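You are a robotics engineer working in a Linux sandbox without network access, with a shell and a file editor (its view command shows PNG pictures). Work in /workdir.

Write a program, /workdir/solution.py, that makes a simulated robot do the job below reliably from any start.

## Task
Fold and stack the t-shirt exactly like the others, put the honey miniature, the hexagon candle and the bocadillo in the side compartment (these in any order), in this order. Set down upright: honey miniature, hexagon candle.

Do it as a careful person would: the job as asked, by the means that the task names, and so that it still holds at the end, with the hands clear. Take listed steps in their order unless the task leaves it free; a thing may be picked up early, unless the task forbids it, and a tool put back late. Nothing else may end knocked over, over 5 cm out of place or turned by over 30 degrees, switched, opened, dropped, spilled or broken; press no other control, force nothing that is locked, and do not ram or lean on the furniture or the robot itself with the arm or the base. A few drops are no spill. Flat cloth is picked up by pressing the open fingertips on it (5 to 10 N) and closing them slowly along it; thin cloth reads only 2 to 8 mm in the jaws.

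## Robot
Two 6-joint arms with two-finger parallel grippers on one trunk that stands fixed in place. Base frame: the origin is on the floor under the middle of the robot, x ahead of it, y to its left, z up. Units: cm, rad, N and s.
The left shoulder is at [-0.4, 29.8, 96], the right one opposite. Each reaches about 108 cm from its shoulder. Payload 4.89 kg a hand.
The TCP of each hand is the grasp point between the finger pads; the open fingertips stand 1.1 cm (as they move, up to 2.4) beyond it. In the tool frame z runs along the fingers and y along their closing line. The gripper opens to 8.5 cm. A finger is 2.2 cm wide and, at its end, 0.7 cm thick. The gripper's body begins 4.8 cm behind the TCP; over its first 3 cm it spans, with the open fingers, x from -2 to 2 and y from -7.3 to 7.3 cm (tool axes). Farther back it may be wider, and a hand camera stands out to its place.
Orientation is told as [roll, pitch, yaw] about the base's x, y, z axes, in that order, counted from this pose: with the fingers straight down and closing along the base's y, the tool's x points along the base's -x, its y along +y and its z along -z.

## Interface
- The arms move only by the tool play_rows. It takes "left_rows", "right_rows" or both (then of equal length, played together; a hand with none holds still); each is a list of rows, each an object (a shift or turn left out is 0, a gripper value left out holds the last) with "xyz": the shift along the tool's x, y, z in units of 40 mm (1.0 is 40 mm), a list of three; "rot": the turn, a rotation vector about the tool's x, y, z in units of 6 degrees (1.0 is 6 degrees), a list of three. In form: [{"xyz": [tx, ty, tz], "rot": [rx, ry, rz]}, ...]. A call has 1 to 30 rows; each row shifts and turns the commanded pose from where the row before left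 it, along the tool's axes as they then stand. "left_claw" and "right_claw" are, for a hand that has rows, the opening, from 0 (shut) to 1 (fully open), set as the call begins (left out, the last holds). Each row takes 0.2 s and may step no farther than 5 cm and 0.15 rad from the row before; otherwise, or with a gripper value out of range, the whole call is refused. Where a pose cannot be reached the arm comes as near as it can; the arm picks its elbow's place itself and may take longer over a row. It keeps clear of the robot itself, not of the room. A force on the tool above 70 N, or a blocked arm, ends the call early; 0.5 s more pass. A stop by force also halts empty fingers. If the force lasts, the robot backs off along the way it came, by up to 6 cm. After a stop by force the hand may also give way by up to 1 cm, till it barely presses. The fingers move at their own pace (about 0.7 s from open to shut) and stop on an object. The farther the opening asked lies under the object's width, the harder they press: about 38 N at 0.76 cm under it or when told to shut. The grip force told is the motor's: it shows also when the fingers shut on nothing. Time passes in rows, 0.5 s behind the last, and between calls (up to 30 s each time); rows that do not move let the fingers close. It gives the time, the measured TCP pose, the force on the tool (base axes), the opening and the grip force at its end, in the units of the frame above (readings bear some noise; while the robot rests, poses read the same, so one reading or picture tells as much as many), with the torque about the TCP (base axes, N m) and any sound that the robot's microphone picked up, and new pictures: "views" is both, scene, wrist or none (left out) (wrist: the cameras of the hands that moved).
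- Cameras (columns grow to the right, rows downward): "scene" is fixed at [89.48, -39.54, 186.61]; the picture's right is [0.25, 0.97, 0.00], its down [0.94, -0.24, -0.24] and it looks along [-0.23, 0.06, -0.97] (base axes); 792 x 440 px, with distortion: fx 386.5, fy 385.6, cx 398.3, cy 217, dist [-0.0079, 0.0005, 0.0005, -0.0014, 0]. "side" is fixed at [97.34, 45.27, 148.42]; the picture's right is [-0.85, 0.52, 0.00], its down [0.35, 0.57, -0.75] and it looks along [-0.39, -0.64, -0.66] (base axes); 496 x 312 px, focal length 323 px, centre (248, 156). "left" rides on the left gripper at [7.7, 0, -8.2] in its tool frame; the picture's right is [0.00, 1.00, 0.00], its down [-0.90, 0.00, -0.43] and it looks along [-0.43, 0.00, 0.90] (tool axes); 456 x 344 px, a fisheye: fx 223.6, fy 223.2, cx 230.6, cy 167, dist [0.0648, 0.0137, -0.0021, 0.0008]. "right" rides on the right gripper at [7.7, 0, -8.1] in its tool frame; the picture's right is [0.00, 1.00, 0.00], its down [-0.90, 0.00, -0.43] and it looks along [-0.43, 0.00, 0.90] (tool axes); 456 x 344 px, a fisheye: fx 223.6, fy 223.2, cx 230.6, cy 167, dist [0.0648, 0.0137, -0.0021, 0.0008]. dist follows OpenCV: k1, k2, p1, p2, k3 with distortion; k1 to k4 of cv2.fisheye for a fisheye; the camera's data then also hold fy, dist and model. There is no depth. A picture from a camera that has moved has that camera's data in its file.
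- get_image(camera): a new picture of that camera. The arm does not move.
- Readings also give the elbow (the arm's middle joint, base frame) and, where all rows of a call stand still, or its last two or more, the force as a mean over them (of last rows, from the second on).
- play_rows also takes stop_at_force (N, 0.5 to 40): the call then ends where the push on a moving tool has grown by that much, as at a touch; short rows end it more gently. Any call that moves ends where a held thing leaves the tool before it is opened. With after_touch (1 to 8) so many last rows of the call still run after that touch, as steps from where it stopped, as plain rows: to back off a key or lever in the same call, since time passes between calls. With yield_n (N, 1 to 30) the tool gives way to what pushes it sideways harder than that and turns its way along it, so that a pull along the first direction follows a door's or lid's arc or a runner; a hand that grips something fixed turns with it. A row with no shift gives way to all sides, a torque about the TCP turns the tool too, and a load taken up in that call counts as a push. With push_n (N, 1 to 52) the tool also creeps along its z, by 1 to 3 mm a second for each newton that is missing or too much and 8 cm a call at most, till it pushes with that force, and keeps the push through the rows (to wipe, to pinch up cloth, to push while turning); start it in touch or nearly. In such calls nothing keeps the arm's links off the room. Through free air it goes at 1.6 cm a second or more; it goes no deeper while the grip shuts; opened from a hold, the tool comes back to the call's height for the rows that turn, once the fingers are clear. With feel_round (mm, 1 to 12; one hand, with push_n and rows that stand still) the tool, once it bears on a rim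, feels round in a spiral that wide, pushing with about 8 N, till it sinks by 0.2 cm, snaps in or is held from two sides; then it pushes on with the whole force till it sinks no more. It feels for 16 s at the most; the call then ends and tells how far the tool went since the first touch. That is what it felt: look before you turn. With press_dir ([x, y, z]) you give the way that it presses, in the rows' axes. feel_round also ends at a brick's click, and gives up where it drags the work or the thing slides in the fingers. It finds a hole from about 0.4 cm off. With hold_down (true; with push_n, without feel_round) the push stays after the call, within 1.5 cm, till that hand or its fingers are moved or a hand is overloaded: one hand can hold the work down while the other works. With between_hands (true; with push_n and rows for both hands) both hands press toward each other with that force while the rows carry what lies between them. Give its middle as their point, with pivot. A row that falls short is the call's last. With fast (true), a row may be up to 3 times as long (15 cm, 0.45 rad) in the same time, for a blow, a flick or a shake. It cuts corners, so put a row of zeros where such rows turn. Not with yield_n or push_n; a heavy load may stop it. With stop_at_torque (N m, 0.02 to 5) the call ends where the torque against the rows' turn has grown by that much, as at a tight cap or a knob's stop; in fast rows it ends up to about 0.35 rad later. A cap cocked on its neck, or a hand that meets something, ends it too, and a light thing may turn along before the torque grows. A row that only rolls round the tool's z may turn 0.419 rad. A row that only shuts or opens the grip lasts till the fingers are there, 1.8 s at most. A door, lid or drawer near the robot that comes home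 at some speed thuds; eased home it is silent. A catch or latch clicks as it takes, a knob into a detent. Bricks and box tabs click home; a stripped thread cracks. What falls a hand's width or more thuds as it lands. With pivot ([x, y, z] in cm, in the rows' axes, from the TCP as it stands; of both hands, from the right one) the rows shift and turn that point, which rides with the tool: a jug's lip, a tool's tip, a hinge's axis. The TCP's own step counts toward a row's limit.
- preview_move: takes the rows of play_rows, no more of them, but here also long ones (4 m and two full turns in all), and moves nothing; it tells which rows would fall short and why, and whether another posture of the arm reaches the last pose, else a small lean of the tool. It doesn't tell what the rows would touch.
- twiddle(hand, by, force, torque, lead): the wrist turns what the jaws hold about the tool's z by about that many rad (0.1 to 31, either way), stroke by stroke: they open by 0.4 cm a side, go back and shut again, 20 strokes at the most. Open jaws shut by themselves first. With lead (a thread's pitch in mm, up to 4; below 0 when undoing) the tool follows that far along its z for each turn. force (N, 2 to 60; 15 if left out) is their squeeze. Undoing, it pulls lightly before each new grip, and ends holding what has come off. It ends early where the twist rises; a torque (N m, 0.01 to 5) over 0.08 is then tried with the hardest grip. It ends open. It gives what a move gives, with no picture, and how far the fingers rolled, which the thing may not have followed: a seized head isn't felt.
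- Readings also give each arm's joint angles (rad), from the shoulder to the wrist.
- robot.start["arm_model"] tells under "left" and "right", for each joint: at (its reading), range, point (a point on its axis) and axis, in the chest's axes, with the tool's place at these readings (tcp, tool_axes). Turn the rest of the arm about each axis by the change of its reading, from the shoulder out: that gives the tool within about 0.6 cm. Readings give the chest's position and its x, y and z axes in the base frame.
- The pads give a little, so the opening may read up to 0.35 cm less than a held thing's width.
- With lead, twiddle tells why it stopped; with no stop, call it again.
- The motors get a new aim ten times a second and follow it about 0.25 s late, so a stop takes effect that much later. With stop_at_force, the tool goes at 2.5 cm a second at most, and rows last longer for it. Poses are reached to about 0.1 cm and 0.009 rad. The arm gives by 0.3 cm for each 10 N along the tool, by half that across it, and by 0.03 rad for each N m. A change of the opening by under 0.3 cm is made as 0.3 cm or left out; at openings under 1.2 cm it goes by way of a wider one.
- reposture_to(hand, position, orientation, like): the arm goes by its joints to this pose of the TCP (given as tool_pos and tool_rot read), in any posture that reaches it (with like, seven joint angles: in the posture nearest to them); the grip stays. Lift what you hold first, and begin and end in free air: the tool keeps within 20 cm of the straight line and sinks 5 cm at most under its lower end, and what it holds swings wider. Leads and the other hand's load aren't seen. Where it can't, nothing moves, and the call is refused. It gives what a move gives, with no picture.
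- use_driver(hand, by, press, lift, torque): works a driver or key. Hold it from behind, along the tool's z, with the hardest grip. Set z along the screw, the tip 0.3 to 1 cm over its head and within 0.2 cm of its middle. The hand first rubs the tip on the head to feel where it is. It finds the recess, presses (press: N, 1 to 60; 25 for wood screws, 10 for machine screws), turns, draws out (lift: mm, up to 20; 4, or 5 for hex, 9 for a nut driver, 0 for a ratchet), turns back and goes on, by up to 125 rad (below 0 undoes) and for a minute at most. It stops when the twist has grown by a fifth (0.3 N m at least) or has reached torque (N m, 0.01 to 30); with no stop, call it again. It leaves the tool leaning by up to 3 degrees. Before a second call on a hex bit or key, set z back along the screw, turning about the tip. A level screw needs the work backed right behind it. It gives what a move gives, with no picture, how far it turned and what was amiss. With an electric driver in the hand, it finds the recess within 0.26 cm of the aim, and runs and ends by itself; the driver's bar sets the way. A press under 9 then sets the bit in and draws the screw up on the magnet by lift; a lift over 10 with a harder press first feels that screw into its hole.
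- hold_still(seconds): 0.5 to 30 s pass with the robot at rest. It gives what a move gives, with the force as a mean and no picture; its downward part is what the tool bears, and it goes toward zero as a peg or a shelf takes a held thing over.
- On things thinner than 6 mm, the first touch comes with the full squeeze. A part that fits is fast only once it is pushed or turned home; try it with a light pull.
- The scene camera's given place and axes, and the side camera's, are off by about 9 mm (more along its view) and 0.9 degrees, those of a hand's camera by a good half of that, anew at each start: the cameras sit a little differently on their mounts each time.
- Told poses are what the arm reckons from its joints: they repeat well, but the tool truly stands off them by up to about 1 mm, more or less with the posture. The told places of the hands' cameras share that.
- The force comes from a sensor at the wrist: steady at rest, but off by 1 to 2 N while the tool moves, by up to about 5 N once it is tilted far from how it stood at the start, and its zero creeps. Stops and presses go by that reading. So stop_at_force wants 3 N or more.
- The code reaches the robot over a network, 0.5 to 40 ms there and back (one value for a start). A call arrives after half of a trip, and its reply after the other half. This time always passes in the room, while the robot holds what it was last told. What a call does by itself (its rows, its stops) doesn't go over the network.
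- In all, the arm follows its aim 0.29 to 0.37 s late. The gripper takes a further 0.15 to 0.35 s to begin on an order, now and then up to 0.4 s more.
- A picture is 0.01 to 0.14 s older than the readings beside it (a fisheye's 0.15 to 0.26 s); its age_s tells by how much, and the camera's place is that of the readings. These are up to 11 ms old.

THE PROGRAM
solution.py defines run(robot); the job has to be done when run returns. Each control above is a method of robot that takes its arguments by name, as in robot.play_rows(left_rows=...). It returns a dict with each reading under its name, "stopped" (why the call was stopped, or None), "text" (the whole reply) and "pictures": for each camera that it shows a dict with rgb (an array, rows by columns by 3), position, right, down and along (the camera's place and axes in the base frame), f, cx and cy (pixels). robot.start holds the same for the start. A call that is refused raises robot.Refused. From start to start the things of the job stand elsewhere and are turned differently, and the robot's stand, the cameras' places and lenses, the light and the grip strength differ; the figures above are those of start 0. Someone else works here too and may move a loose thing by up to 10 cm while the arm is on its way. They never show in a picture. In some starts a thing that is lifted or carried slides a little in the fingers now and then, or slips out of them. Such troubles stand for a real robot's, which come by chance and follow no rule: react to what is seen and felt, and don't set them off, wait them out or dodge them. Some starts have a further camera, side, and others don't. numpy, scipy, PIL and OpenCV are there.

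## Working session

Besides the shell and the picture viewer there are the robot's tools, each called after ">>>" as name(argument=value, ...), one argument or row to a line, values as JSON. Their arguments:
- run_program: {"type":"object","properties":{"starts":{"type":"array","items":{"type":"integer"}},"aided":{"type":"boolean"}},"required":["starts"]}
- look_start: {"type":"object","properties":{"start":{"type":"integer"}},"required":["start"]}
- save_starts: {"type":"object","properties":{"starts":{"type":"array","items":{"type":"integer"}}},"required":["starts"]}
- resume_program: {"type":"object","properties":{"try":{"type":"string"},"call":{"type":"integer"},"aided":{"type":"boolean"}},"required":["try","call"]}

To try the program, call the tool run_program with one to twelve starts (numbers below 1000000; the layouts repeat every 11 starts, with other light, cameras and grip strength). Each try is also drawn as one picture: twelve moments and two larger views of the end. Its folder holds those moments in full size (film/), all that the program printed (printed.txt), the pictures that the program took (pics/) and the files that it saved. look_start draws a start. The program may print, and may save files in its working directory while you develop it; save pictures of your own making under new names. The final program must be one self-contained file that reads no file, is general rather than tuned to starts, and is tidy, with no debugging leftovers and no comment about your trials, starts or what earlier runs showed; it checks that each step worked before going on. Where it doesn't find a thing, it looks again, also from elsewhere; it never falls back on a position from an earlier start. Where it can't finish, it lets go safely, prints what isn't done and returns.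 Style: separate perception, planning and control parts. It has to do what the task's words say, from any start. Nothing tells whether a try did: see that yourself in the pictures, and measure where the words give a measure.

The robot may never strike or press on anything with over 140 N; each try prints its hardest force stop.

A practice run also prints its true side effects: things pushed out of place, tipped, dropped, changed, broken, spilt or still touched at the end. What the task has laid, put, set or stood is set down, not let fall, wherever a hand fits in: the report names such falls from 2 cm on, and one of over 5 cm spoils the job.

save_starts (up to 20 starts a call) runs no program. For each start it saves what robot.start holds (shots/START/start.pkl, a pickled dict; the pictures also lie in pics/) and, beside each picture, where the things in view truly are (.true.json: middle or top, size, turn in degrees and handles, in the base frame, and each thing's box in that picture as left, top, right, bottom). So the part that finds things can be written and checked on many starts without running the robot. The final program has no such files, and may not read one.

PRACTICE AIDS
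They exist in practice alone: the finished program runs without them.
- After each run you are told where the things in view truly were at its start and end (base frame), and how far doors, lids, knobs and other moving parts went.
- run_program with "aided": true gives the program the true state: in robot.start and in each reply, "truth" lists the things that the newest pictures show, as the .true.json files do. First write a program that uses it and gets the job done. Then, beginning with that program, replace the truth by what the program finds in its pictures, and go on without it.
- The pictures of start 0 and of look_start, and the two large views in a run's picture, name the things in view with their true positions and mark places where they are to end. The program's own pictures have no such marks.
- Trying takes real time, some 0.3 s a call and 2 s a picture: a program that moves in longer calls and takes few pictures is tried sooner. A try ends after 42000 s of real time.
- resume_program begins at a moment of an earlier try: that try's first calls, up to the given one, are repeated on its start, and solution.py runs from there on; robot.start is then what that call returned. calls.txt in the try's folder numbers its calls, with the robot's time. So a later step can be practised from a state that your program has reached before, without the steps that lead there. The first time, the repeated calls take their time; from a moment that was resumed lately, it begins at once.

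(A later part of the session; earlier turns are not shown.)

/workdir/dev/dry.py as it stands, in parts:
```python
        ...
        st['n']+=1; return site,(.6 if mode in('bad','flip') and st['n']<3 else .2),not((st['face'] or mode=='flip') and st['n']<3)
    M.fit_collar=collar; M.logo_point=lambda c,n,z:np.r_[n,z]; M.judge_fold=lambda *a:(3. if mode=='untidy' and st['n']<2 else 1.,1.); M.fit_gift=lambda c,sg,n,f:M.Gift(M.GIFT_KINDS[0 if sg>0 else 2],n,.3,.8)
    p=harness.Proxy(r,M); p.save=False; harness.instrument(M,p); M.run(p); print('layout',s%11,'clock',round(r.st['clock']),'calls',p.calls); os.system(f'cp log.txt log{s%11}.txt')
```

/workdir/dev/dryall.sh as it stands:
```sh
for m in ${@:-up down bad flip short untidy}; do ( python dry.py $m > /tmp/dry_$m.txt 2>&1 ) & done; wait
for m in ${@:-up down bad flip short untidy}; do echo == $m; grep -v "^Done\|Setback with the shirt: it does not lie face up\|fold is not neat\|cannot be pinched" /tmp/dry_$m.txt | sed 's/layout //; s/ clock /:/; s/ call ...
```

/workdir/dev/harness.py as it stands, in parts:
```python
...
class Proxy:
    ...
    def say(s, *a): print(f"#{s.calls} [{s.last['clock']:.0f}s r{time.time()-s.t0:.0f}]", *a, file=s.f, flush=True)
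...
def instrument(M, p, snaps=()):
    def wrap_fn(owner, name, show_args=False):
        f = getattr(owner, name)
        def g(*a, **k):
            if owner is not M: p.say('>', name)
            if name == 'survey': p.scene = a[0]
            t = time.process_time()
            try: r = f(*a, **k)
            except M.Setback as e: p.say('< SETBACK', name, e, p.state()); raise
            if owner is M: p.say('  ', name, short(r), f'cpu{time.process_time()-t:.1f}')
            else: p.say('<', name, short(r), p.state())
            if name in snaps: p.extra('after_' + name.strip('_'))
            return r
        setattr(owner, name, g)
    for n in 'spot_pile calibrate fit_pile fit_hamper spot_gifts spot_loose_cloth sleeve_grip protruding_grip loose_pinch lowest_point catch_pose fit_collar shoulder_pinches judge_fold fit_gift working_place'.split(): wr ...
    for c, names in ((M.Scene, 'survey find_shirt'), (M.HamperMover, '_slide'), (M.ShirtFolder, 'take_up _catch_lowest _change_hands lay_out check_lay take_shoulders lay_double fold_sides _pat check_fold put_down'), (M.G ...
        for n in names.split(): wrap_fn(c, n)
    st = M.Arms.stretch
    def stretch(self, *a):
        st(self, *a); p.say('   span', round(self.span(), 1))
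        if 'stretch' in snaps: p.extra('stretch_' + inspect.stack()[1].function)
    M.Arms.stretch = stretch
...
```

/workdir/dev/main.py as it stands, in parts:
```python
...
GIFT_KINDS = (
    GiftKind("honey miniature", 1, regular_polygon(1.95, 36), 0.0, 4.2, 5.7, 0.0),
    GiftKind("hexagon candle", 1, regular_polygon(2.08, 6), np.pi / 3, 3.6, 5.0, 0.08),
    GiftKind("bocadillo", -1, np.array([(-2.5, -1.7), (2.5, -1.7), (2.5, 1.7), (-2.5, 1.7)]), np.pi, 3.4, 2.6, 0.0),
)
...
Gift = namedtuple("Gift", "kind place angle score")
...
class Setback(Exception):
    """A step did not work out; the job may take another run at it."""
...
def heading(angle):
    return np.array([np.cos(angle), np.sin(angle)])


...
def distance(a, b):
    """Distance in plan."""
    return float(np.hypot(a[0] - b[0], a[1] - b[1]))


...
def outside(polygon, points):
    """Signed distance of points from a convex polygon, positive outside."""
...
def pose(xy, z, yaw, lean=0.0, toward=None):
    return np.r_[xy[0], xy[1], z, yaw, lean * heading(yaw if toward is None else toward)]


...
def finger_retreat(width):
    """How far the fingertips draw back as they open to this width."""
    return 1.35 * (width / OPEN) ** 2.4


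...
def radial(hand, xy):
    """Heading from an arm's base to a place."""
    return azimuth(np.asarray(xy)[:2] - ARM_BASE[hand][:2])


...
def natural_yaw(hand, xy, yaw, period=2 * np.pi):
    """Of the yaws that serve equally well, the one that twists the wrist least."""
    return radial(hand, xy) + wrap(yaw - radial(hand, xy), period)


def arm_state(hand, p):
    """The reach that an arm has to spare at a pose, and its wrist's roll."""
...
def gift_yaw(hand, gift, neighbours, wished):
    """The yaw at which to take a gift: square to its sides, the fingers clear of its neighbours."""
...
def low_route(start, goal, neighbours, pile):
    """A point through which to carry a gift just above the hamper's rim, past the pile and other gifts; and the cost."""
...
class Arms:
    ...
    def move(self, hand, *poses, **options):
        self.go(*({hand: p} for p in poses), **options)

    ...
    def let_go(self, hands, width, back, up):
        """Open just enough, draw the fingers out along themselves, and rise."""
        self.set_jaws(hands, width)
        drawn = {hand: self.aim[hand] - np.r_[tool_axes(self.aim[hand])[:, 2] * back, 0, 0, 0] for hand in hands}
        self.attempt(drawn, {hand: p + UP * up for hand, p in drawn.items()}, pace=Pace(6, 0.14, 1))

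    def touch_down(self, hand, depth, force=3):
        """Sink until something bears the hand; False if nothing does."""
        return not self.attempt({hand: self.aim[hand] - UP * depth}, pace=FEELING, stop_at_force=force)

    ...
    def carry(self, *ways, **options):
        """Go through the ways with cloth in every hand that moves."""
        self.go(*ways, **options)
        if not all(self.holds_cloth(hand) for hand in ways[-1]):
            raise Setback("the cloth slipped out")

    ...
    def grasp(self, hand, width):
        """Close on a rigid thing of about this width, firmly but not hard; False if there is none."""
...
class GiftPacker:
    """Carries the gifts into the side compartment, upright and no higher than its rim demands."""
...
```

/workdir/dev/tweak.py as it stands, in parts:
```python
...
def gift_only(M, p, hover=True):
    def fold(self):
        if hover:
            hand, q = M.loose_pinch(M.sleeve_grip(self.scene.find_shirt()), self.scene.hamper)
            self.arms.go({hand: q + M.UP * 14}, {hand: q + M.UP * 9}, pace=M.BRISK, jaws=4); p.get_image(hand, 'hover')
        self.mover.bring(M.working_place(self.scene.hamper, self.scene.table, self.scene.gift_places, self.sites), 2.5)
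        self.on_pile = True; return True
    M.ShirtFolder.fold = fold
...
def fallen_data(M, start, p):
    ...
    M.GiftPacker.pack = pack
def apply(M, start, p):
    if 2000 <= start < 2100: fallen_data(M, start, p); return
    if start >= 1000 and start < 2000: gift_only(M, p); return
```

```bash
cd /workdir/dev; python - <<'EOF'
s=open('tweak.py').read()
i=s.index('def apply(')
s=s[:i]+'''def forced_falls(M, start, p):
    rng = np.random.default_rng(start); gift_only(M, p, False); carry = M.GiftPacker._carry; left = [1, 1]
    def _carry(self, hand, gift, slot, neighbours):
        if gift.kind.sign < 0 or not left or M.distance(gift.place, self.scene.board[np.argmin([M.distance(b, gift.place) for b in self.scene.board])]) > 2: return carry(self, hand, gift, slot, neighbours)
        left.pop(); arms, scene, width = self.arms, self.scene, gift.kind.width
        over_foot = max(0.4, gift.kind.height - 3.4) - M.finger_retreat(width)
        yaw = M.gift_yaw(hand, gift, neighbours, M.radial(hand, gift.place))
        grip = M.pose(gift.place, M.BOARD_Z + over_foot + 1, yaw)
        arms.move(hand, grip + M.UP * 11, grip + M.UP * 6, pace=M.BRISK, jaws=width + 2.5)
        arms.move(hand, grip); arms.grasp(hand, width)
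        via, _ = M.low_route(gift.place, slot, neighbours, scene.pile)
        for _ in range(300):
            share = rng.uniform(0.1, 0.8); at = gift.place + (via - gift.place) * 2 * share if share < .5 else via + (slot - via) * (2 * share - 1)
            at = at + rng.uniform(-3, 3, 2); y2 = M.radial(hand, at) + rng.uniform(-2.8, 2.8); sw = at + np.outer((-3, 0, 5, 10), M.heading(y2))
            if M.outside(scene.hamper(M.HAMPER_BOX), sw).min() > 4.5 and M.outside(scene.table, sw[:2]).max() < -5 and all(np.linalg.norm(sw - n, axis=1).min() > 7.5 for n in neighbours) and M.arm_state(hand, M.pose(at, 78, y2, -1.1))[0] > 2: break
        else: at, y2 = slot, M.natural_yaw(hand, slot, scene.hamper.angle, np.pi)
        z = M.RIM_Z + 2.5 + over_foot
        arms.move(hand, M.pose(gift.place, z, yaw), M.pose(at, z, y2), M.pose(at, z, y2, -1.05), pace=M.CARRYING)
        arms.touch_down(hand, 6); arms.let_go([hand], width + 1.5, 5, 10)
        p.say('TOPPLED', gift.kind.name, at, np.degrees(y2)); raise M.Setback('forced')
    M.GiftPacker._carry = _carry
def apply(M, start, p):
    if 2100 <= start < 2300: forced_falls(M, start, p); return
    if 2000 <= start < 2100: fallen_data(M, start, p); return
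    if start >= 1000 and start < 2000: gift_only(M, p); return
'''
open('tweak.py','w').write(s)
h=open('harness.py').read().replace("(M.GiftPacker, '_carry')","(M.GiftPacker, '_carry _stand_up')").replace("fit_gift working_place","fit_gift working_place standing_pose")
open('harness.py','w').write(h)
d=open('dry.py').read().replace("M.fit_gift=lambda c,sg,n,f:M.Gift(M.GIFT_KINDS[0 if sg>0 else 2],n,.3,.8)","fallen=[1]*(mode=='fallen'); M.fit_gift=lambda c,sg,n:M.Gift(M.FALLEN if sg>0 and fallen and fallen.pop() else M.GIFT_KINDS[0 if sg>0 else 2],n,s*1.3,.8)")
open('dry.py','w').write(d)
EOF
bash dryall.sh fallen; grep -h -A12 "> _stand_up" /tmp/dry/log[0-9]*.txt | grep -v grasp | grep "standing\|!!\|SETB" | cut -c1-200
```

```text
== fallen
/workdir/dev/harness.py:22: UserWarning: Gimbal lock detected. Setting third angle to zero since it is not possible to uniquely determine all angles.;  try: s.last = r = s.r.play_rows(**k); s.calls += 1;/workdir/dev/dry.py:11: UserWarning: Gimbal lock detected. Setting third angle to zero since it is not possible to uniquely determine all angles.;  out=old(**kw);0:275;1:275;2:286;3:243;4:244;5:241;6:242;7:275;8:243;9:276;10:277;

#156 [182s r5]    standing_pose [ 74.92 -23.76  80.    -1.34  -0.28   1.19] cpu0.7
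#167 [201s r4]    standing_pose [ 72.95 -31.93  80.    -1.45  -0.15   1.21] cpu0.6
#156 [183s r4]    standing_pose [ 45.39 -12.85  80.     2.24   0.75  -0.96] cpu0.5
#157 [191s r4]    standing_pose [85.64 68.71 80.   -1.28 -0.35  1.17] cpu0.6
#146 [167s r4]    standing_pose [ 70.34 -39.09  80.    -1.55  -0.02   1.22] cpu0.5
#157 [185s r4]    standing_pose [ 59.96 -52.87  80.    -1.8    0.28   1.19] cpu0.5
#157 [184s r4]    standing_pose [ 62.46 -46.19  80.    -1.67   0.13   1.21] cpu0.5
#157 [186s r5]    standing_pose [ 66.48 -36.17  80.    -1.5   -0.08   1.22] cpu0.6
#156 [183s r4]    standing_pose [ 42.72 -15.73  80.     2.22   0.74  -0.97] cpu0.5
#157 [186s r4]    standing_pose [ 53.32 -47.7   80.    -1.72   0.18   1.21] cpu0.5
#167 [199s r5]    standing_pose [ 75.69 -30.89  80.    -1.44  -0.16   1.21] cpu0.6
```

>>> run_program(
  starts=[2101,2102,2103,2104,2105,2106,2107,2108,2109,2110,2111,2114],
  aided=true,
)

```text
start 2101: the program ran to its end; ended at 286 s after 170 calls; force stops 0; side effects: none; picture: runs/024_start2101/film.png
truly, at the start (base frame, cm): yellow t-shirt middle [86.6, -64.5, 77.7], its own corners (two of the hem, then the upper outer ends) [[89.2, -62.2, 74.7], [85.8, -63.0, 74.6], [76.7, -61.2, 74.6], [94.3, -71.0, 75.0]], the middle of its top edge [84.5, -68.8, 74.7], 20% lying open; honey miniature middle [53.6, -21.0, 78.1], turned -67.0 degrees; side compartment top [58.3, 8.3, 75.1], turned 142.0 degrees; hexagon candle middle [56.5, -27.7, 77.8], turned -67.0 degrees; bocadillo middle [59.6, -34.9, 76.6], turned -67.0 degrees; gift board middle [56.7, -28.1, 74.9], turned -67.0 degrees; folded yellow t-shirt middle [72.1, -2.6, 78.2], turned 142.0 degrees; gift hamper middle [68.3, 0.4, 76.3],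 turned 142.0 degrees; folded yellow t-shirt middle [72.2, -3.3, 76.1], turned 141.0 degrees
truly, at the end (base frame, cm): yellow t-shirt middle [86.6, -64.5, 77.7], its own corners (two of the hem, then the upper outer ends) [[89.2, -62.2, 74.7], [85.8, -63.0, 74.6], [76.7, -61.2, 74.6], [94.3, -71.0, 75.0]], the middle of its top edge [84.5, -68.8, 74.7], 20% lying open; honey miniature middle [63.0, 14.9, 77.9], turned -52.0 degrees; side compartment top [58.0, 8.1, 75.1], turned 142.0 degrees; hexagon candle middle [58.1, 8.3, 77.6], turned -8.0 degrees; bocadillo middle [52.8, 1.4, 76.4], turned 52.0 degrees
Setback with a gift: forced
Setback with a gift: forced
Done.

start 2102: the program ran to its end; ended at 319 s after 193 calls; force stops 0; side effects: none; picture: runs/024_start2102/film.png
truly, at the start (base frame, cm): yellow t-shirt middle [95.2, -68.1, 77.7], its own corners (two of the hem, then the upper outer ends) [[97.3, -65.3, 74.7], [94.1, -66.7, 74.6], [84.8, -66.6, 74.6], [103.9, -73.1, 75.0]], the middle of its top edge [93.8, -72.6, 74.7], 19% lying open; honey miniature middle [57.5, -40.2, 78.1], turned 137.0 degrees; side compartment top [54.6, 1.3, 75.1], turned 120.0 degrees; hexagon candle middle [52.1, -35.3, 77.8], turned 137.0 degrees; bocadillo middle [46.3, -29.9, 76.6], turned 137.0 degrees; folded yellow t-shirt middle [63.5, -13.9, 78.2], turned 121.0 degrees; gift hamper middle [61.1, -9.7, 76.3], turned 120.0 degrees; folded yellow t-shirt middle [63.2, -13.7, 76.1], turned 120.0 degrees; gift board middle [51.8, -34.9, 74.9], turned 137.0 degrees
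truly, at the end (base frame, cm): yellow t-shirt middle [95.2, -68.1, 77.7], its own corners (two of the hem, then the upper outer ends) [[97.3, -65.3, 74.7], [94.1, -66.7, 74.6], [84.8, -66.6, 74.6], [103.9, -73.1, 75.0]], the middle of its top edge [93.8, -72.6, 74.7], 19% lying open; honey miniature middle [47.2, -3.2, 77.9], turned -126.0 degrees; side compartment top [54.6, 1.3, 75.1], turned 121.0 degrees; hexagon candle middle [54.6, 1.4, 77.6], turned 92.0 degrees; bocadillo middle [61.3, 5.5, 76.4], turned -147.0 degrees
Setback with a gift: forced
Setback with a gift: forced
Setback with a gift: the jaws closed on nothing
Done.

start 2103: the program ran to its end; ended at 348 s after 217 calls; force stops 0; side effects: gift hamper was pushed out of place; picture: runs/024_start2103/film.png
truly, at the start (base frame, cm): yellow t-shirt middle [77.2, -4.7, 77.7], its own corners (two of the hem, then the upper outer ends) [[80.7, -4.3, 74.7], [77.5, -3.0, 74.6], [71.2, 3.8, 74.6], [79.7, -14.6, 75.0]], the middle of its top edge [73.0, -6.9, 74.7], 19% lying open; honey miniature middle [73.7, 45.1, 78.1], turned 86.0 degrees; side compartment top [97.6, 70.1, 75.1], turned 86.0 degrees; hexagon candle middle [74.2, 52.4, 77.8], turned 86.0 degrees; bocadillo middle [74.7, 60.3, 76.6], turned 86.0 degrees
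truly, at the end (base frame, cm): yellow t-shirt middle [74.5, -12.8, 77.6], its own corners (two of the hem, then the upper outer ends) [[79.1, -11.5, 74.7], [75.2, -10.8, 74.6], [61.2, -9.7, 74.6], [81.0, -19.1, 74.6]], the middle of its top edge [71.4, -15.1, 74.6], 20% lying open; honey miniature middle [82.3, 31.3, 77.4], turned 111.0 degrees; side compartment top [73.4, 23.0, 75.1], turned 96.0 degrees; hexagon candle middle [74.6, 30.5, 77.0], turned 68.0 degrees; bocadillo middle [64.7, 22.3, 76.4], turned 6.0 degrees
Setback with a gift: forced
Setback with a gift: forced
Setback with a gift: the jaws closed on nothing
Stopped: the hamper would not slide
Not done: bring the hamper back to its place

start 2104: the program ran to its end; ended at 208 s after 138 calls; force stops 0; side effects: none; picture: runs/024_start2104/film.png
truly, at the start (base frame, cm): yellow t-shirt middle [82.4, -68.9, 77.7], its own corners (two of the hem, then the upper outer ends) [[84.9, -66.4, 74.7], [81.6, -67.3, 74.6], [72.4, -65.7, 74.6], [90.3, -75.2, 75.0]], the middle of its top edge [80.4, -73.2, 74.7], 19% lying open; honey miniature middle [43.4, -29.7, 78.1], turned -45.0 degrees; side compartment top [46.5, 2.8, 75.1], turned 145.0 degrees; hexagon candle middle [48.6, -34.9, 77.8], turned -45.0 degrees; bocadillo middle [54.2, -40.4, 76.6], turned -45.0 degrees; folded yellow t-shirt middle [61.0, -7.1, 78.2], turned 146.0 degrees; gift hamper middle [57.0, -4.4, 76.3], turned 145.0 degrees; folded yellow t-shirt middle [61.2, -7.8, 76.1], turned 145.0 degrees; gift board middle [49.0, -35.2, 74.9], turned -45.0 degrees
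truly, at the end (base frame, cm): yellow t-shirt middle [82.4, -68.9, 77.7], its own corners (two of the hem, then the upper outer ends) [[84.9, -66.4, 74.7], [81.6, -67.3, 74.6], [72.4, -65.7, 74.6], [90.3, -75.2, 75.0]], the middle of its top edge [80.4, -73.2, 74.7], 19% lying open; honey miniature middle [51.0, 9.4, 77.9], turned 171.0 degrees; side compartment top [46.5, 2.8, 75.1], turned 145.0 degrees; hexagon candle middle [41.7, -4.4, 77.6], turned 55.0 degrees; bocadillo middle [46.2, 2.5, 76.4], turned 56.0 degrees
Setback with a gift: forced
Setback with a gift: forced
Done.

start 2105: the program ran to its end; ended at 172 s after 125 calls; force stops 0; side effects: none; picture: runs/024_start2105/film.png
truly, at the start (base frame, cm): yellow t-shirt middle [90.0, -82.6, 77.7], its own corners (two of the hem, then the upper outer ends) [[92.7, -80.4, 74.7], [89.2, -81.1, 74.6], [80.2, -78.8, 74.6], [97.3, -89.6, 75.0]], the middle of its top edge [87.6, -86.8, 74.7], 19% lying open; honey miniature middle [51.3, -40.7, 78.1], turned 156.0 degrees; side compartment top [44.4, -5.0, 75.1], turned 142.0 degrees; hexagon candle middle [44.6, -37.7, 77.8], turned 156.0 degrees; bocadillo middle [37.4, -34.5, 76.6], turned 156.0 degrees; folded yellow t-shirt middle [58.4, -15.7, 78.2], turned 143.0 degrees; gift hamper middle [54.5, -12.8, 76.3], turned 142.0 degrees; folded yellow t-shirt middle [58.5, -16.5, 76.1], turned 142.0 degrees; gift board middle [44.2, -37.5, 74.9], turned 156.0 degrees
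truly, at the end (base frame, cm): yellow t-shirt middle [90.0, -82.6, 77.7], its own corners (two of the hem, then the upper outer ends) [[92.7, -80.4, 74.7], [89.2, -81.1, 74.6], [80.2, -78.8, 74.6], [97.3, -89.6, 75.0]], the middle of its top edge [87.6, -86.8, 74.7], 19% lying open; honey miniature middle [39.1, -11.6, 77.9], turned 163.0 degrees; side compartment top [44.4, -5.0, 75.1], turned 142.0 degrees; hexagon candle middle [44.4, -4.9, 77.6], turned 53.0 degrees; bocadillo middle [49.3, 1.5, 76.4], turned -128.0 degrees
Setback with a gift: forced
Setback with a gift: stopped in row 4 (right hand): the held thing left the tool; the commanded pose is now the measured one
Done.

start 2106: the program ran to its end; ended at 289 s after 192 calls; force stops 0; side effects: none; picture: runs/024_start2106/film.png
truly, at the start (base frame, cm): yellow t-shirt middle [91.8, -69.5, 77.7], its own corners (two of the hem, then the upper outer ends) [[94.5, -67.2, 74.7], [91.0, -67.9, 74.6], [82.0, -65.8, 74.6], [99.3, -76.3, 75.0]], the middle of its top edge [89.6, -73.7, 74.7], 19% lying open; honey miniature middle [49.8, -36.2, 78.1], turned 140.0 degrees; side compartment top [47.2, -3.6, 75.1], turned 150.0 degrees; hexagon candle middle [44.2, -31.5, 77.8], turned 140.0 degrees; bocadillo middle [38.1, -26.4, 76.6], turned 140.0 degrees; folded yellow t-shirt middle [62.5, -12.3, 78.2], turned 150.0 degrees; gift hamper middle [58.3, -10.0, 76.3], turned 150.0 degrees; folded yellow t-shirt middle [62.6, -12.9, 76.1], turned 150.0 degrees
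truly, at the end (base frame, cm): yellow t-shirt middle [91.8, -69.5, 77.7], its own corners (two of the hem, then the upper outer ends) [[94.5, -67.2, 74.7], [91.0, -67.9, 74.6], [82.0, -65.8, 74.6], [99.3, -76.3, 75.0]], the middle of its top edge [89.6, -73.7, 74.7], 19% lying open; honey miniature middle [64.9, 15.2, 77.3], turned 79.0 degrees; side compartment top [47.5, -3.8, 75.1], turned 150.0 degrees; hexagon candle middle [43.0, -11.1, 77.6], turned -120.0 degrees; bocadillo middle [51.4, 2.6, 76.4], turned -119.0 degrees
Setback with a gift: forced
Setback with a gift: forced
Setback with a gift: it does not stand in the compartment
Setback with a gift: a finger came down on something
Setback with a gift: a finger came down on something
Not done: put the honey miniature in the side compartment

start 2107: the program ran to its end; ended at 270 s after 164 calls; force stops 0; side effects: none; picture: runs/024_start2107/film.png
truly, at the start (base frame, cm): yellow t-shirt middle [95.2, -59.1, 77.7], its own corners (two of the hem, then the upper outer ends) [[98.2, -57.3, 74.7], [94.7, -57.5, 74.6], [86.1, -54.0, 74.6], [101.6, -67.0, 75.0]], the middle of its top edge [92.4, -62.9, 74.7], 19% lying open; honey miniature middle [54.6, -25.8, 78.1], turned 144.0 degrees; side compartment top [54.7, 8.9, 75.1], turned 125.0 degrees; hexagon candle middle [48.7, -21.5, 77.8], turned 144.0 degrees; bocadillo middle [42.4, -16.8, 76.6], turned 144.0 degrees; folded yellow t-shirt middle [64.8, -5.5, 78.2], turned 125.0 degrees; gift hamper middle [62.0, -1.6, 76.3], turned 125.0 degrees; folded yellow t-shirt middle [64.2, -5.2, 76.1], turned 124.0 degrees; gift board middle [48.3, -21.2, 74.9], turned 144.0 degrees
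truly, at the end (base frame, cm): yellow t-shirt middle [95.2, -59.1, 77.7], its own corners (two of the hem, then the upper outer ends) [[98.2, -57.3, 74.7], [94.7, -57.5, 74.6], [86.1, -54.0, 74.6], [101.6, -67.0, 75.0]], the middle of its top edge [92.4, -62.9, 74.7], 19% lying open; honey miniature middle [54.7, 8.9, 77.9], turned -77.0 degrees; side compartment top [54.7, 8.9, 75.1], turned 125.0 degrees; hexagon candle middle [47.9, 5.3, 77.6], turned -6.0 degrees; bocadillo middle [61.3, 13.6, 76.4], turned -145.0 degrees
Setback with a gift: stopped in row 6 (right hand): the held thing left the tool; the commanded pose is now the measured one
Setback with a gift: forced
Setback with a gift: forced
Done.

start 2108: the program ran to its end; ended at 279 s after 170 calls; force stops 0; side effects: none; picture: runs/024_start2108/film.png
truly, at the start (base frame, cm): yellow t-shirt middle [91.1, -76.6, 77.7], its own corners (two of the hem, then the upper outer ends) [[93.5, -74.0, 74.7], [90.2, -75.1, 74.6], [81.0, -74.0, 74.6], [99.3, -82.4, 75.0]], the middle of its top edge [89.4, -81.0, 74.7], 19% lying open; honey miniature middle [43.1, -30.6, 78.1], turned -46.0 degrees; side compartment top [60.2, -2.5, 75.1], turned 113.0 degrees; hexagon candle middle [48.3, -35.8, 77.8], turned -46.0 degrees; bocadillo middle [53.8, -41.5, 76.6], turned -46.0 degrees; gift hamper middle [65.2, -14.4, 76.3], turned 113.0 degrees; folded yellow t-shirt middle [67.0, -18.8, 78.2], turned 113.0 degrees; folded yellow t-shirt middle [67.1, -19.0, 76.1], turned 112.0 degrees; gift board middle [48.6, -36.2, 74.9], turned -46.0 degrees
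truly, at the end (base frame, cm): yellow t-shirt middle [91.1, -76.6, 77.7], its own corners (two of the hem, then the upper outer ends) [[93.5, -74.0, 74.7], [90.2, -75.1, 74.6], [81.0, -74.0, 74.6], [99.3, -82.4, 75.0]], the middle of its top edge [89.4, -81.0, 74.7], 19% lying open; honey miniature middle [67.9, 0.9, 77.9], turned -47.0 degrees; side compartment top [60.4, -2.5, 75.1], turned 113.0 degrees; hexagon candle middle [60.6, -2.4, 77.6], turned -37.0 degrees; bocadillo middle [52.8, -5.6, 76.4], turned 23.0 degrees
Setback with a gift: forced
Setback with a gift: forced
Done.

start 2109: the program ran to its end; ended at 233 s after 148 calls; force stops 0; side effects: none; picture: runs/024_start2109/film.png
truly, at the start (base frame, cm): yellow t-shirt middle [88.8, -81.0, 77.7], its own corners (two of the hem, then the upper outer ends) [[89.8, -77.6, 74.7], [87.3, -80.1, 74.6], [78.6, -83.3, 74.6], [98.8, -82.4, 75.0]], the middle of its top edge [89.3, -85.7, 74.7], 19% lying open; honey miniature middle [38.6, -35.8, 78.1], turned 117.0 degrees; side compartment top [56.9, -7.0, 75.1], turned 124.0 degrees; hexagon candle middle [35.3, -29.3, 77.8], turned 117.0 degrees; bocadillo middle [31.7, -22.3, 76.6], turned 117.0 degrees; gift hamper middle [64.0, -17.7, 76.3], turned 124.0 degrees; folded yellow t-shirt middle [66.7, -21.7, 78.2], turned 124.0 degrees; folded yellow t-shirt middle [66.1, -21.4, 76.1], turned 123.0 degrees; gift board middle [35.1, -28.9, 74.9], turned 117.0 degrees
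truly, at the end (base frame, cm): yellow t-shirt middle [88.8, -81.0, 77.7], its own corners (two of the hem, then the upper outer ends) [[89.8, -77.6, 74.7], [87.3, -80.1, 74.6], [78.6, -83.3, 74.6], [98.8, -82.4, 75.0]], the middle of its top edge [89.3, -85.7, 74.7], 19% lying open; honey miniature middle [49.7, -11.7, 77.9], turned 171.0 degrees; side compartment top [56.9, -7.0, 75.1], turned 124.0 degrees; hexagon candle middle [56.7, -7.0, 77.6], turned -86.0 degrees; bocadillo middle [63.4, -2.6, 76.4], turned 34.0 degrees
Setback with a gift: forced
Setback with a gift: forced
Done.

start 2110: the program ran to its end; ended at 344 s after 225 calls; force stops 0; side effects: none; picture: runs/024_start2110/film.png
truly, at the start (base frame, cm): yellow t-shirt middle [86.3, -62.8, 77.7], its own corners (two of the hem, then the upper outer ends) [[89.0, -60.5, 74.7], [85.6, -61.2, 74.6], [76.5, -59.2, 74.6], [93.9, -69.5, 75.0]], the middle of its top edge [84.1, -67.0, 74.7], 20% lying open; honey miniature middle [59.5, -38.9, 78.1], turned 135.0 degrees; side compartment top [52.8, -1.6, 75.1], turned 141.0 degrees; hexagon candle middle [54.3, -33.8, 77.8], turned 135.0 degrees; bocadillo middle [48.7, -28.3, 76.6], turned 135.0 degrees; folded yellow t-shirt middle [66.5, -12.7, 78.2], turned 141.0 degrees; gift hamper middle [62.7, -9.7, 76.3], turned 141.0 degrees; folded yellow t-shirt middle [66.5, -13.4, 76.1], turned 140.0 degrees; gift board middle [53.9, -33.5, 74.9], turned 135.0 degrees
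truly, at the end (base frame, cm): yellow t-shirt middle [86.3, -62.8, 77.7], its own corners (two of the hem, then the upper outer ends) [[89.0, -60.5, 74.7], [85.6, -61.2, 74.6], [76.5, -59.2, 74.6], [93.9, -69.5, 75.0]], the middle of its top edge [84.1, -67.0, 74.7], 20% lying open; honey miniature middle [52.6, 0.0, 77.2], turned -38.0 degrees; side compartment top [52.8, -1.3, 75.1], turned 142.0 degrees; hexagon candle middle [75.4, -25.7, 77.0], turned -87.0 degrees; bocadillo middle [57.5, 5.0, 76.4], turned -127.0 degrees
Setback with a gift: forced
Setback with a gift: forced
Setback with a gift: it does not stand in the compartment
Setback with a gift: a finger came down on something
Setback with a gift: a finger came down on something
Setback with a gift: a finger came down on something
Setback with a gift: a finger came down on something
Not done: put the honey miniature in the side compartment; put the hexagon candle in the side compartment

start 2111: the program ran to its end; ended at 317 s after 201 calls; force stops 0; side effects: none; picture: runs/024_start2111/film.png
truly, at the start (base frame, cm): yellow t-shirt middle [96.4, -67.8, 77.7], its own corners (two of the hem, then the upper outer ends) [[99.4, -66.0, 74.7], [95.9, -66.2, 74.6], [87.3, -62.8, 74.6], [102.9, -75.6, 75.0]], the middle of its top edge [93.6, -71.6, 74.7], 20% lying open; honey miniature middle [45.2, -28.2, 78.1], turned -14.0 degrees; side compartment top [66.3, 3.9, 75.1], turned 129.0 degrees; hexagon candle middle [52.3, -29.9, 77.8], turned -14.0 degrees; bocadillo middle [60.0, -31.8, 76.6], turned -14.0 degrees; gift hamper middle [74.3, -6.1, 76.3], turned 129.0 degrees; folded yellow t-shirt middle [77.4, -9.9, 78.2], turned 129.0 degrees; folded yellow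 t-shirt middle [76.8, -9.7, 76.1], turned 128.0 degrees; gift board middle [52.8, -30.1, 74.9], turned -14.0 degrees
truly, at the end (base frame, cm): yellow t-shirt middle [96.4, -67.8, 77.7], its own corners (two of the hem, then the upper outer ends) [[99.4, -66.0, 74.7], [95.9, -66.2, 74.6], [87.3, -62.8, 74.6], [102.9, -75.6, 75.0]], the middle of its top edge [93.6, -71.6, 74.7], 20% lying open; honey miniature middle [72.7, 9.1, 77.9], turned -64.0 degrees; side compartment top [66.3, 3.7, 75.1], turned 129.0 degrees; hexagon candle middle [66.4, 4.0, 77.6], turned 98.0 degrees; bocadillo middle [60.0, -31.8, 76.6], turned -14.0 degrees
Setback with a gift: forced
Setback with a gift: a finger came down on something
Setback with a gift: a finger came down on something
Setback with a gift: a finger came down on something
Setback with a gift: forced
Not done: put the honey miniature in the side compartment; put the bocadillo in the side compartment

start 2114: the program ran to its end; ended at 337 s after 203 calls; force stops 0; side effects: gift board on the floor; gift board was pushed out of place; picture: runs/024_start2114/film.png
truly, at the start (base frame, cm): yellow t-shirt middle [77.2, -4.7, 77.7], its own corners (two of the hem, then the upper outer ends) [[80.7, -4.3, 74.7], [77.5, -3.0, 74.6], [71.2, 3.8, 74.6], [79.7, -14.6, 75.0]], the middle of its top edge [73.0, -6.9, 74.7], 19% lying open; honey miniature middle [73.7, 45.1, 78.1], turned 86.0 degrees; side compartment top [97.6, 70.1, 75.1], turned 86.0 degrees; hexagon candle middle [74.2, 52.4, 77.8], turned 86.0 degrees; bocadillo middle [74.7, 60.3, 76.6], turned 86.0 degrees; gift board middle [74.2, 52.9, 74.9], turned 86.0 degrees
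truly, at the end (base frame, cm): yellow t-shirt middle [75.6, -6.3, 77.5], its own corners (two of the hem, then the upper outer ends) [[80.4, -5.0, 74.7], [76.3, -4.1, 74.6], [63.0, -2.7, 74.6], [80.1, -14.8, 74.8]], the middle of its top edge [72.6, -8.5, 74.7], 20% lying open; honey miniature middle [89.1, 77.8, 77.3], turned 154.0 degrees; side compartment top [97.6, 70.0, 75.1], turned 87.0 degrees; hexagon candle middle [96.9, 70.4, 77.6], turned 56.0 degrees; bocadillo middle [89.7, 71.1, 76.4], turned -1.0 degrees
Setback with a gift: forced
Setback with a gift: a finger came down on something
Setback with a gift: a finger came down on something
Setback with a gift: a finger came down on something
Setback with a gift: forced
Not done: put the honey miniature in the side compartment
```

```bash
cd /workdir/runs; for s in 2102 2103 2106 2110 2111 2114; do echo == $s; grep "TOPPLED\|fit_gift\|stand\|SETB\|spot_gifts\|grasp\|touch\|!!" 024_start$s/log.txt | sed -n '/TOPPLED/,$p' | sed -E 's/\[[0-9]+s r[0-9]+\]//; s/stopped in row.*(L\[)/\1/; s/ F\[[^]]*\]//g; s/cpu.*//; s/L\[ *3[45]\.[0-9 ]* 6[12][^]]*\] w8.5[0-9]*//; s/R\[ *3[45]\.[0-9 ]* -6[12][^]]*\] w8.5[0-9]*//; s/ +/ /g' | grep -v "> _stand" | cut -c1-130 | head -42; done
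```

```text
== 2102
#85 TOPPLED hexagon candle [ 43.81 -18.11] 99.53368174493221
#85 < SETBACK _carry forced R[ 42.69 -11.78 91.36] w5.17
#95 spot_gifts ((1 [ 42.95 -18.23]) (1 [ 57.56 -40.2 ])) 
#97 fit_gift (falle [ 42.39 -16.53] 1.74 0.88) 
#97 standing_pose [ 42.33 -16.14 80. 2.22 0.74 -0.97] 
#99 touch touch_down R[ 42.18 -15.26 76.57] w6.45
#101 grasp R[ 42.2 -15.28 77.46] w4.2 g0.1/30.3
#103 touch touch_down R[ 40.96 -14.29 78.39] w4.2
#105 < _stand_up [ 41.72 -15.34] R[36.91 -9.13 92.78] w5.72
#107 fit_gift (hexag [ 41.42 -15.34] -0.404 1) 
#110 grasp R[ 41.45 -15.41 79.13] w3.63 g0.0/19.7
#112 touch touch_down R[52.58 12.91 79.74] w3.63
#116 fit_gift (hexag [52.61 12.97] -0.462 0.911) 
#118 fit_gift (honey [ 57.39 -40.2 ] 0 0.875) 
#121 grasp R[ 57.29 -40.22 80.72] w4.2 g0.1/19.9
#123 touch touch_down R[41.16 -4.32 78.98] w4.16
#125 TOPPLED honey miniature [42.28 -6.1 ] 121.48109119452421
#125 < SETBACK _carry forced R[38.82 -0.57 91.59] w5.72
#135 spot_gifts ((1 [ 83.56 -62.77])) 
#137 fit_gift (hexag [ 84.34 -65.65] 0.13 0.441) 
#140 grasp R[ 84.26 -65.7 79.73] w3.12 g0.0/0.0
#141 grasp R[ 84.26 -65.7 79.73] w2.79 g0.1/0.1
#142 grasp R[ 84.26 -65.7 79.73] w2.4 g0.1/0.0
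#142 < SETBACK _carry the jaws closed on nothing R[ 84.26 -65.7 79.73] w2.4
#152 spot_gifts () 
#158 spot_gifts ((1 [41.62 -4.39]) (1 [51.18 10.57])) 
#160 fit_gift (falle [42.15 -4.45] 2.01 0.44) 
#160 standing_pose [ 71.98 -28.09 80. -1.39 -0.22 1.2 ] 
#162 touch touch_down R[41.62 -3.25 78.03] w6.45
#164 grasp R[41.62 -3.25 78.89] w4.16 g0.1/31.7
#166 touch touch_down R[ 72.39 -30.37 79.02] w4.16
#168 < _stand_up [ 72.16 -29.07] R[ 73.54 -36.91 93.45] w5.68
#170 fit_gift (hexag [ 72.07 -28.07] -0.0433 0.814) 
#173 grasp R[ 72.1 -28.07 79.2 ] w4.2 g0.0/32.4
#175 touch touch_down R[45.76 8.15 79.8 ] w4.2
#179 fit_gift (honey [45.72 8.16] 0 0.79) 
== 2103
#75 TOPPLED honey miniature [68.84 41.53] 148.94194370553174
#75 < SETBACK _carry forced L[63.35 44.88 91.27] w5.68 
#85 spot_gifts ((1 [74.02 52.43]) (1 [67.79 41.32]) (-1 [74.53 60.27])) 
#87 fit_gift (falle [67.45 40.62] -0.737 0.597) 
#87 standing_pose [85.75 70.35 80. -1.26 -0.38 1.16] 
#89 touch touch_down L[68.37 39.78 77.26] w6.44 
#91 grasp L[68.34 39.78 78.16] w4.2 g41.8/0.1
#93 touch touch_down L[86.52 68.22 78.27] w4.16 
#95 < _stand_up [86.06 69.4 ] L[88.5 61.88 92.66] w5.68 
#97 fit_gift (hexag [74. 52.52] 0.462 0.92) 
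#100 grasp L[73.94 52.47 80.29] w3.64 g20.9/0.1
#102 touch touch_down L[69.25 49.05 79.57] w3.64 
#104 TOPPLED hexagon candle [70.17 47.2 ] 115.22517842726958
#104 < SETBACK _carry forced L[67.4 53. 92.03] w5.17 
#114 spot_gifts ((1 [68.89 49.06]) (1 [86.17 69.82]) (-1 [74.63 60.41])) 
#116 fit_gift (falle [68.45 48.45] 2.01 0.859) 
#116 standing_pose [92.27 57.81 80. -1.42 -0.18 1.21] 
#118 touch touch_down L[67.89 49.65 77.27] w6.44 
#120 grasp L[67.9 49.67 78.23] w4.24 g41.4/0.0
#122 touch touch_down L[92.67 55.56 78.72] w4.07 
#124 < _stand_up [92.42 56.83] L[93.47 49.05 93.16] w5.6 
#126 fit_gift (bocad [74.52 60.41] 1.52 0.82) 
#129 grasp L[74.49 60.38 78.04] w3.4 g21.3/0.1
#131 touch touch_down L[65.91 29.45 77.84] w3.4 
#135 fit_gift (bocad [65.78 29.49] 0.116 0.817) 
#137 fit_gift (hexag [91.9 57.08] -0.0289 0.99) 
#140 grasp L[91.85 57.14 79.09] w3.21 g0.0/0.1
#141 grasp L[91.85 57.14 79.1 ] w2.8 g0.0/0.1
#142 grasp L[91.85 57.13 79.09] w2.39 g0.0/0.1
#142 < SETBACK _carry the jaws closed on nothing L[91.85 57.13 79.09] w2.39 
#152 spot_gifts ((1 [91.9 51.38]) (1 [86.15 69.73])) 
#154 fit_gift (hexag [91.87 50.96] 0.0578 0.974) 
#157 grasp L[91.79 51.04 79.11] w3.64 g20.9/0.0
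#159 touch touch_down L[74.19 30.39 80.31] w3.64 
#163 fit_gift (hexag [74.23 30.63] 0.101 0.925) 
#165 fit_gift (hexag [86.01 69.81] -0.462 0.941) 
#168 grasp L[86. 69.82 79.19] w4.12 g39.5/0.0
#170 touch touch_down L[82.49 31.26 80.22] w4.12 
#174 fit_gift (hexag [82.28 31.49] -0.332 0.894) 
== 2106
#74 TOPPLED hexagon candle [ 40.51 -29.38] 125.83479663365246
#74 < SETBACK _carry forced R[ 36.62 -24.15 92.08] w5.17
#84 spot_gifts ((1 [ 40.26 -28.25]) (1 [ 49.95 -36.42])) 
#86 fit_gift (falle [ 40.32 -27.7 ] -0.896 0.855) 
#86 standing_pose [ 61.57 -46.01 80. -1.67 0.12 1.21] 
#88 touch touch_down R[ 41.01 -28.62 77.34] w6.44
#90 grasp R[ 41.04 -28.63 78.29] w4.2 g0.1/28.3
#92 touch touch_down R[ 61.4 -48.27 78.36] w4.2
#94 < _stand_up [ 61.47 -47.01] R[ 60.68 -54.88 92.82] w5.76
#96 fit_gift (honey [ 49.76 -36.33] 0 0.901) 
#99 grasp R[ 49.82 -36.3 80.86] w4.17 g0.1/18.0
#101 touch touch_down R[ 43.71 -30.34 79.51] w4.17
#103 TOPPLED honey miniature [ 43.79 -28.21] -92.73415230032641
#103 < SETBACK _carry forced R[ 43.43 -34.71 92.07] w5.71
#113 spot_gifts ((1 [ 61.03 -47.08]) (1 [ 45.4 -30.1]) (1 [ 81.06 -63.42])) 
#115 fit_gift (hexag [ 44.45 -30.44] 0.404 0.473) 
#118 grasp R[ 44.42 -30.37 79.25] w4.11 g0.0/28.9
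#120 touch touch_down R[46.99 -4. 79.06] w4.11
#124 fit_gift (falle [47.72 -3.06] 4.21 0.574) 
#134 spot_gifts ((1 [ 61.33 -47.38])) 
#140 spot_gifts ((1 [ 60.89 -46.97]) (1 [46.3 -6.19])) 
#142 fit_gift (falle [47.69 -3.13] 4.21 0.597) 
#142 standing_pose [65.5 14.52 80. 2.36 0.87 -0.86] 
#144 touch touch_down R[47.03 -4.25 79.43] w6.44
#144 < SETBACK _stand_up a finger came down on something R[47.03 -4.25 79.43] w6.44
#154 spot_gifts ((1 [ 60.99 -46.19]) (1 [47.6 -5.27]) (-1 [51.12 1.56])) 
#156 fit_gift (falle [47.76 -3.11] 4.22 0.558) 
#156 standing_pose [65.58 14.54 80. 2.36 0.87 -0.86] 
#158 touch touch_down R[47.19 -4.2 79.29] w6.39
#158 < SETBACK _stand_up a finger came down on something R[47.19 -4.2 79.29] w6.39
#168 spot_gifts ((1 [ 61.05 -46.15]) (1 [47.74 -5.25]) (-1 [51.33 1.65])) 
#170 fit_gift (falle [47.8 -3.19] 4.21 0.561) 
#170 standing_pose [65.6 14.46 80. 2.36 0.87 -0.86] 
#172 touch touch_down R[47.15 -4.37 77.32] w6.39
#174 grasp R[47.17 -4.38 78.25] w4.11 g0.0/26.6
#176 touch touch_down R[64.04 16.11 79.05] w4.11
#178 < _stand_up [64.89 15.16] R[59.32 20.74 93.51] w5.64
#180 fit_gift (hexag [ 61.35 -47.26] -0.0867 0.871) 
#183 grasp R[ 61.27 -47.23 79.17] w3.64 g0.0/17.9
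#185 touch touch_down R[ 42.92 -11.24 79.8 ] w3.64
#189 fit_gift (hexag [ 42.96 -11.28] 0.0144 0.894) 
== 2110
#85 TOPPLED hexagon candle [ 47.77 -24.13] -81.88716686179349
#85 < SETBACK _carry forced R[ 48.82 -30.58 91.33] w5.17
#95 spot_gifts ((1 [ 47.94 -24.42]) (1 [ 59.7 -38.78])) 
#97 fit_gift (falle [ 47.71 -23.75] -1.36 0.705) 
#97 standing_pose [ 74.8 -24.14 80. -1.35 -0.27 1.19] 
#99 touch touch_down R[ 47.98 -25.01 76.49] w6.43
#101 grasp R[ 47.97 -25.03 77.35] w4.08 g0.1/26.4
#103 touch touch_down R[ 75.3 -26.36 78.65] w4.08
#105 < _stand_up [ 75.02 -25.12] R[ 76.74 -32.83 93.08] w5.58
#107 fit_gift (honey [ 59.48 -38.98] 0 0.878) 
#110 grasp R[ 59.55 -39.06 80.78] w4.22 g0.2/18.6
#112 touch touch_down R[ 48.81 -26.8 78.99] w4.22
#114 TOPPLED honey miniature [ 49.64 -24.81] -115.07371892976734
#114 < SETBACK _carry forced R[ 46.9 -30.66 91.51] w5.71
#124 spot_gifts ((1 [ 74.29 -25.4 ])) 
#130 spot_gifts ((1 [ 49.48 -24.46]) (1 [ 74.29 -25.4 ])) 
#132 fit_gift (hexag [ 49.09 -25.79] 0.13 0.557) 
#135 grasp R[ 49.12 -25.77 79.19] w4.25 g0.0/32.5
#137 touch touch_down R[48.27 13.94 79.72] w4.25
#141 fit_gift (falle [47.8 15.03] 3.81 0.428) 
#151 spot_gifts ((1 [ 74.26 -25.01])) 
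#157 spot_gifts ((1 [ 73.58 -24.93])) 
#163 spot_gifts ((1 [ 73.81 -24.93]) (1 [47.87 13.6 ])) 
#165 fit_gift (falle [47.9 15.04] 3.83 0.45) 
#165 standing_pose [ 83.59 -15.22 80. -1.27 -0.36 1.17] 
#167 touch touch_down R[46.87 14.27 80.02] w6.39
#167 < SETBACK _stand_up a finger came down on something R[46.87 14.27 80.02] w6.39
#177 spot_gifts ((1 [48.62 14. ]) (1 [ 73.73 -24.02]) (-1 [54.21 18.8 ])) 
#179 fit_gift (falle [47.87 15.09] 3.83 0.442) 
#179 standing_pose [ 83.57 -15.17 80. -1.27 -0.37 1.16] 
#181 touch touch_down R[46.95 14.26 80.04] w6.39
#181 < SETBACK _stand_up a finger came down on something R[46.95 14.26 80.04] w6.39
#191 spot_gifts ((1 [48.7 14.08]) (1 [ 73.75 -24. ]) (-1 [54.26 18.92])) 
#193 fit_gift (falle [47.92 15.05] 3.83 0.48) 
#193 standing_pose [ 83.61 -15.2 80. -1.27 -0.36 1.17] 
#195 touch touch_down R[46.94 14.25 80.02] w6.39
#195 < SETBACK _stand_up a finger came down on something R[46.94 14.25 80.02] w6.39
#205 spot_gifts ((1 [ 73.74 -23.99]) (1 [48.57 14.03]) (-1 [54.22 18.94])) 
#207 fit_gift (falle [47.93 15.09] 3.82 0.458) 
#207 standing_pose [ 83.62 -15.16 80. -1.27 -0.37 1.16] 
#209 touch touch_down R[46.96 14.25 79.99] w6.43
#209 < SETBACK _stand_up a finger came down on something R[46.96 14.25 79.99] w6.43
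== 2111
#74 TOPPLED hexagon candle [44.73 -9.67] -32.85936620584404
#74 < SETBACK _carry forced R[ 50.08 -13.17 91.06] w5.16
#84 spot_gifts ((1 [ 52.34 -30.01]) (1 [ 47.1 -12.15]) (-1 [ 59.81 -31.8 ])) 
#86 fit_gift (falle [ 46.3 -10.65] -0.592 0.429) 
#86 standing_pose [ 46.63 -13.88 80. 2.21 0.72 -0.98] 
#88 touch touch_down R[ 47.38 -11.38 76.55] w6.44
#90 grasp R[ 47.36 -11.37 77.5 ] w4.15 g0.0/26.8
#91 !! stand_up R[ 46.62 -13.46 83.01] w3.13
#92 touch touch_down R[ 46.62 -13.49 81.02] w3.13
#94 < _stand_up [ 46.04 -13.07] R[ 46.43 -13.25 99.96] w4.64
#96 fit_gift (falle [ 46.82 -11.79] 0.939 0.436) 
#96 standing_pose [ 47.05 -14.47 80. 2.19 0.71 -0.99] 
#98 touch touch_down R[ 47.52 -10.75 80.22] w6.44
#98 < SETBACK _stand_up a finger came down on something R[ 47.52 -10.75 80.22] w6.44
#108 spot_gifts ((1 [ 52.33 -29.84]) (1 [ 47.37 -12.26]) (-1 [ 59.67 -31.67])) 
#110 fit_gift (falle [ 46.87 -11.9 ] 0.924 0.437) 
#110 standing_pose [ 47.11 -14.58 80. 2.19 0.71 -1. ] 
#112 touch touch_down R[ 47.64 -10.92 80.39] w6.44
#112 < SETBACK _stand_up a finger came down on something R[ 47.64 -10.92 80.39] w6.44
#122 spot_gifts ((1 [ 52.37 -29.81]) (1 [ 47.17 -12.12]) (-1 [ 59.71 -31.66])) 
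#124 fit_gift (falle [ 46.87 -11.84] 0.91 0.436) 
#124 standing_pose [ 47.11 -14.52 80. 2.19 0.71 -0.99] 
#126 touch touch_down R[ 47.65 -10.85 80.37] w6.44
#126 < SETBACK _stand_up a finger came down on something R[ 47.65 -10.85 80.37] w6.44
#136 spot_gifts ((1 [ 52.33 -29.86]) (1 [ 47.11 -12.17]) (-1 [ 59.68 -31.67])) 
#138 fit_gift (falle [ 46.45 -10.87] -0.65 0.41) 
#138 standing_pose [ 46.76 -14.11 80. 2.2 0.72 -0.99] 
#140 touch touch_down R[ 47.42 -11.64 76.54] w6.44
#142 grasp R[ 47.4 -11.63 77.43] w4.12 g0.1/25.8
#144 touch touch_down R[ 45.46 -12.26 78.49] w4.12
#146 < _stand_up [ 46.18 -13.3 ] R[41.54 -6.99 92.89] w5.63
#148 fit_gift (hexag [ 45.9 -13.02] 0.318 0.919) 
#151 grasp R[ 45.85 -13.09 79.24] w4.15 g0.1/27.8
#153 touch touch_down R[61.88 22.95 79.83] w4.12
#157 fit_gift (hexag [61.94 23.07] 0.433 0.762) 
#159 fit_gift (hexag [ 52.27 -29.97] -0.246 0.939) 
#162 grasp R[ 52.59 -30.08 80.17] w3.65 g0.1/16.8
#163 !! pack_one R[ 50.99 -17.04 84.31] w3.07
#166 TOPPLED hexagon candle [ 50.89 -17.74] 99.63078356112881
#166 < SETBACK _carry forced R[ 50.62 -15.25 92.96] w5.08
#176 spot_gifts ((1 [ 51.6 -20.73]) (-1 [ 59.93 -31.78])) 
#178 fit_gift (hexag [ 51.51 -20.23] 0.448 1.01) 
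== 2114
#75 TOPPLED honey miniature [66.19 29.23] 7.291831180523297
#75 < SETBACK _carry forced L[72.59 30.12 92.36] w5.68 
#85 spot_gifts ((1 [68.06 30.44]) (1 [74.18 52.26]) (-1 [74.72 60.15])) 
#87 fit_gift (falle [68.45 29.24] 0.173 0.584) 
#87 standing_pose [86.85 68.31 80. -1.29 -0.34 1.17] 
#89 touch touch_down L[69.69 29.48 78.59] w6.4 
#89 < SETBACK _stand_up a finger came down on something L[69.69 29.48 78.59] w6.4 
#99 spot_gifts ((1 [68.06 30.02]) (1 [74.15 52.15]) (-1 [74.69 60.07])) 
#101 fit_gift (falle [68.54 29.11] 0.173 0.617) 
#101 standing_pose [86.93 68.18 80. -1.29 -0.34 1.17] 
#103 touch touch_down L[69.77 29.24 79.25] w6.4 
#103 < SETBACK _stand_up a finger came down on something L[69.77 29.24 79.25] w6.4 
#113 spot_gifts ((1 [68.04 29.89]) (1 [74.09 52.11]) (-1 [74.66 60.05])) 
#115 fit_gift (falle [68.59 29.06] 0.173 0.596) 
#115 standing_pose [86.99 68.13 80. -1.29 -0.34 1.17] 
#117 touch touch_down L[69.89 29.16 78.71] w6.4 
#117 < SETBACK _stand_up a finger came down on something L[69.89 29.16 78.71] w6.4 
#127 spot_gifts ((1 [68.05 29.95]) (1 [74.09 52.13]) (-1 [74.66 60. ])) 
#129 fit_gift (falle [68.69 29.04] 0.159 0.594) 
#129 standing_pose [87.08 68.1 80. -1.29 -0.34 1.17] 
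#131 touch touch_down L[69.89 29.21 77.21] w6.4 
#133 grasp L[69.89 29.2 78.09] w4.2 g27.3/0.1
#135 touch touch_down L[87.86 65.84 79.39] w4.2 
#137 < _stand_up [87.36 67.14] L[89.72 59.49 93.81] w5.73 
#139 fit_gift (hexag [74.15 52.29] 0.477 0.934) 
#142 grasp L[74.08 52.37 80.28] w3.64 g17.7/0.1
#144 touch touch_down L[65.07 43.02 78.83] w3.64 
#146 TOPPLED hexagon candle [67.06 42.09] 154.2713359523876
#146 < SETBACK _carry forced L[61.17 44.92 91.38] w5.17 
#156 spot_gifts ((1 [86.8 66.26]) (1 [66.46 43.21]) (-1 [74.82 60.23])) 
#158 fit_gift (falle [65.21 41.74] 2.68 0.99) 
#158 standing_pose [91.85 56.91 80. -1.43 -0.17 1.21] 
#160 touch touch_down L[64.08 42.32 76.55] w6.44 
#162 grasp L[64.06 42.33 77.49] w4.2 g27.4/0.1
#164 touch touch_down L[92.09 54.71 78.14] w4.2 
#166 < _stand_up [91.99 55.92] L[92.98 48.13 92.67] w5.75 
#168 fit_gift (bocad [74.76 60.2 ] 1.5 0.829) 
#171 grasp L[74.78 60.16 78.06] w3.4 g17.6/0.0
#173 touch touch_down L[66.22 29.16 77.88] w3.4 
#177 fit_gift (bocad [66.33 29.12] 0.13 0.833) 
#179 fit_gift (hexag [91.71 55.79] 0.116 0.977) 
#182 grasp L[91.89 55.64 79.15] w3.64 g17.7/0.0
```

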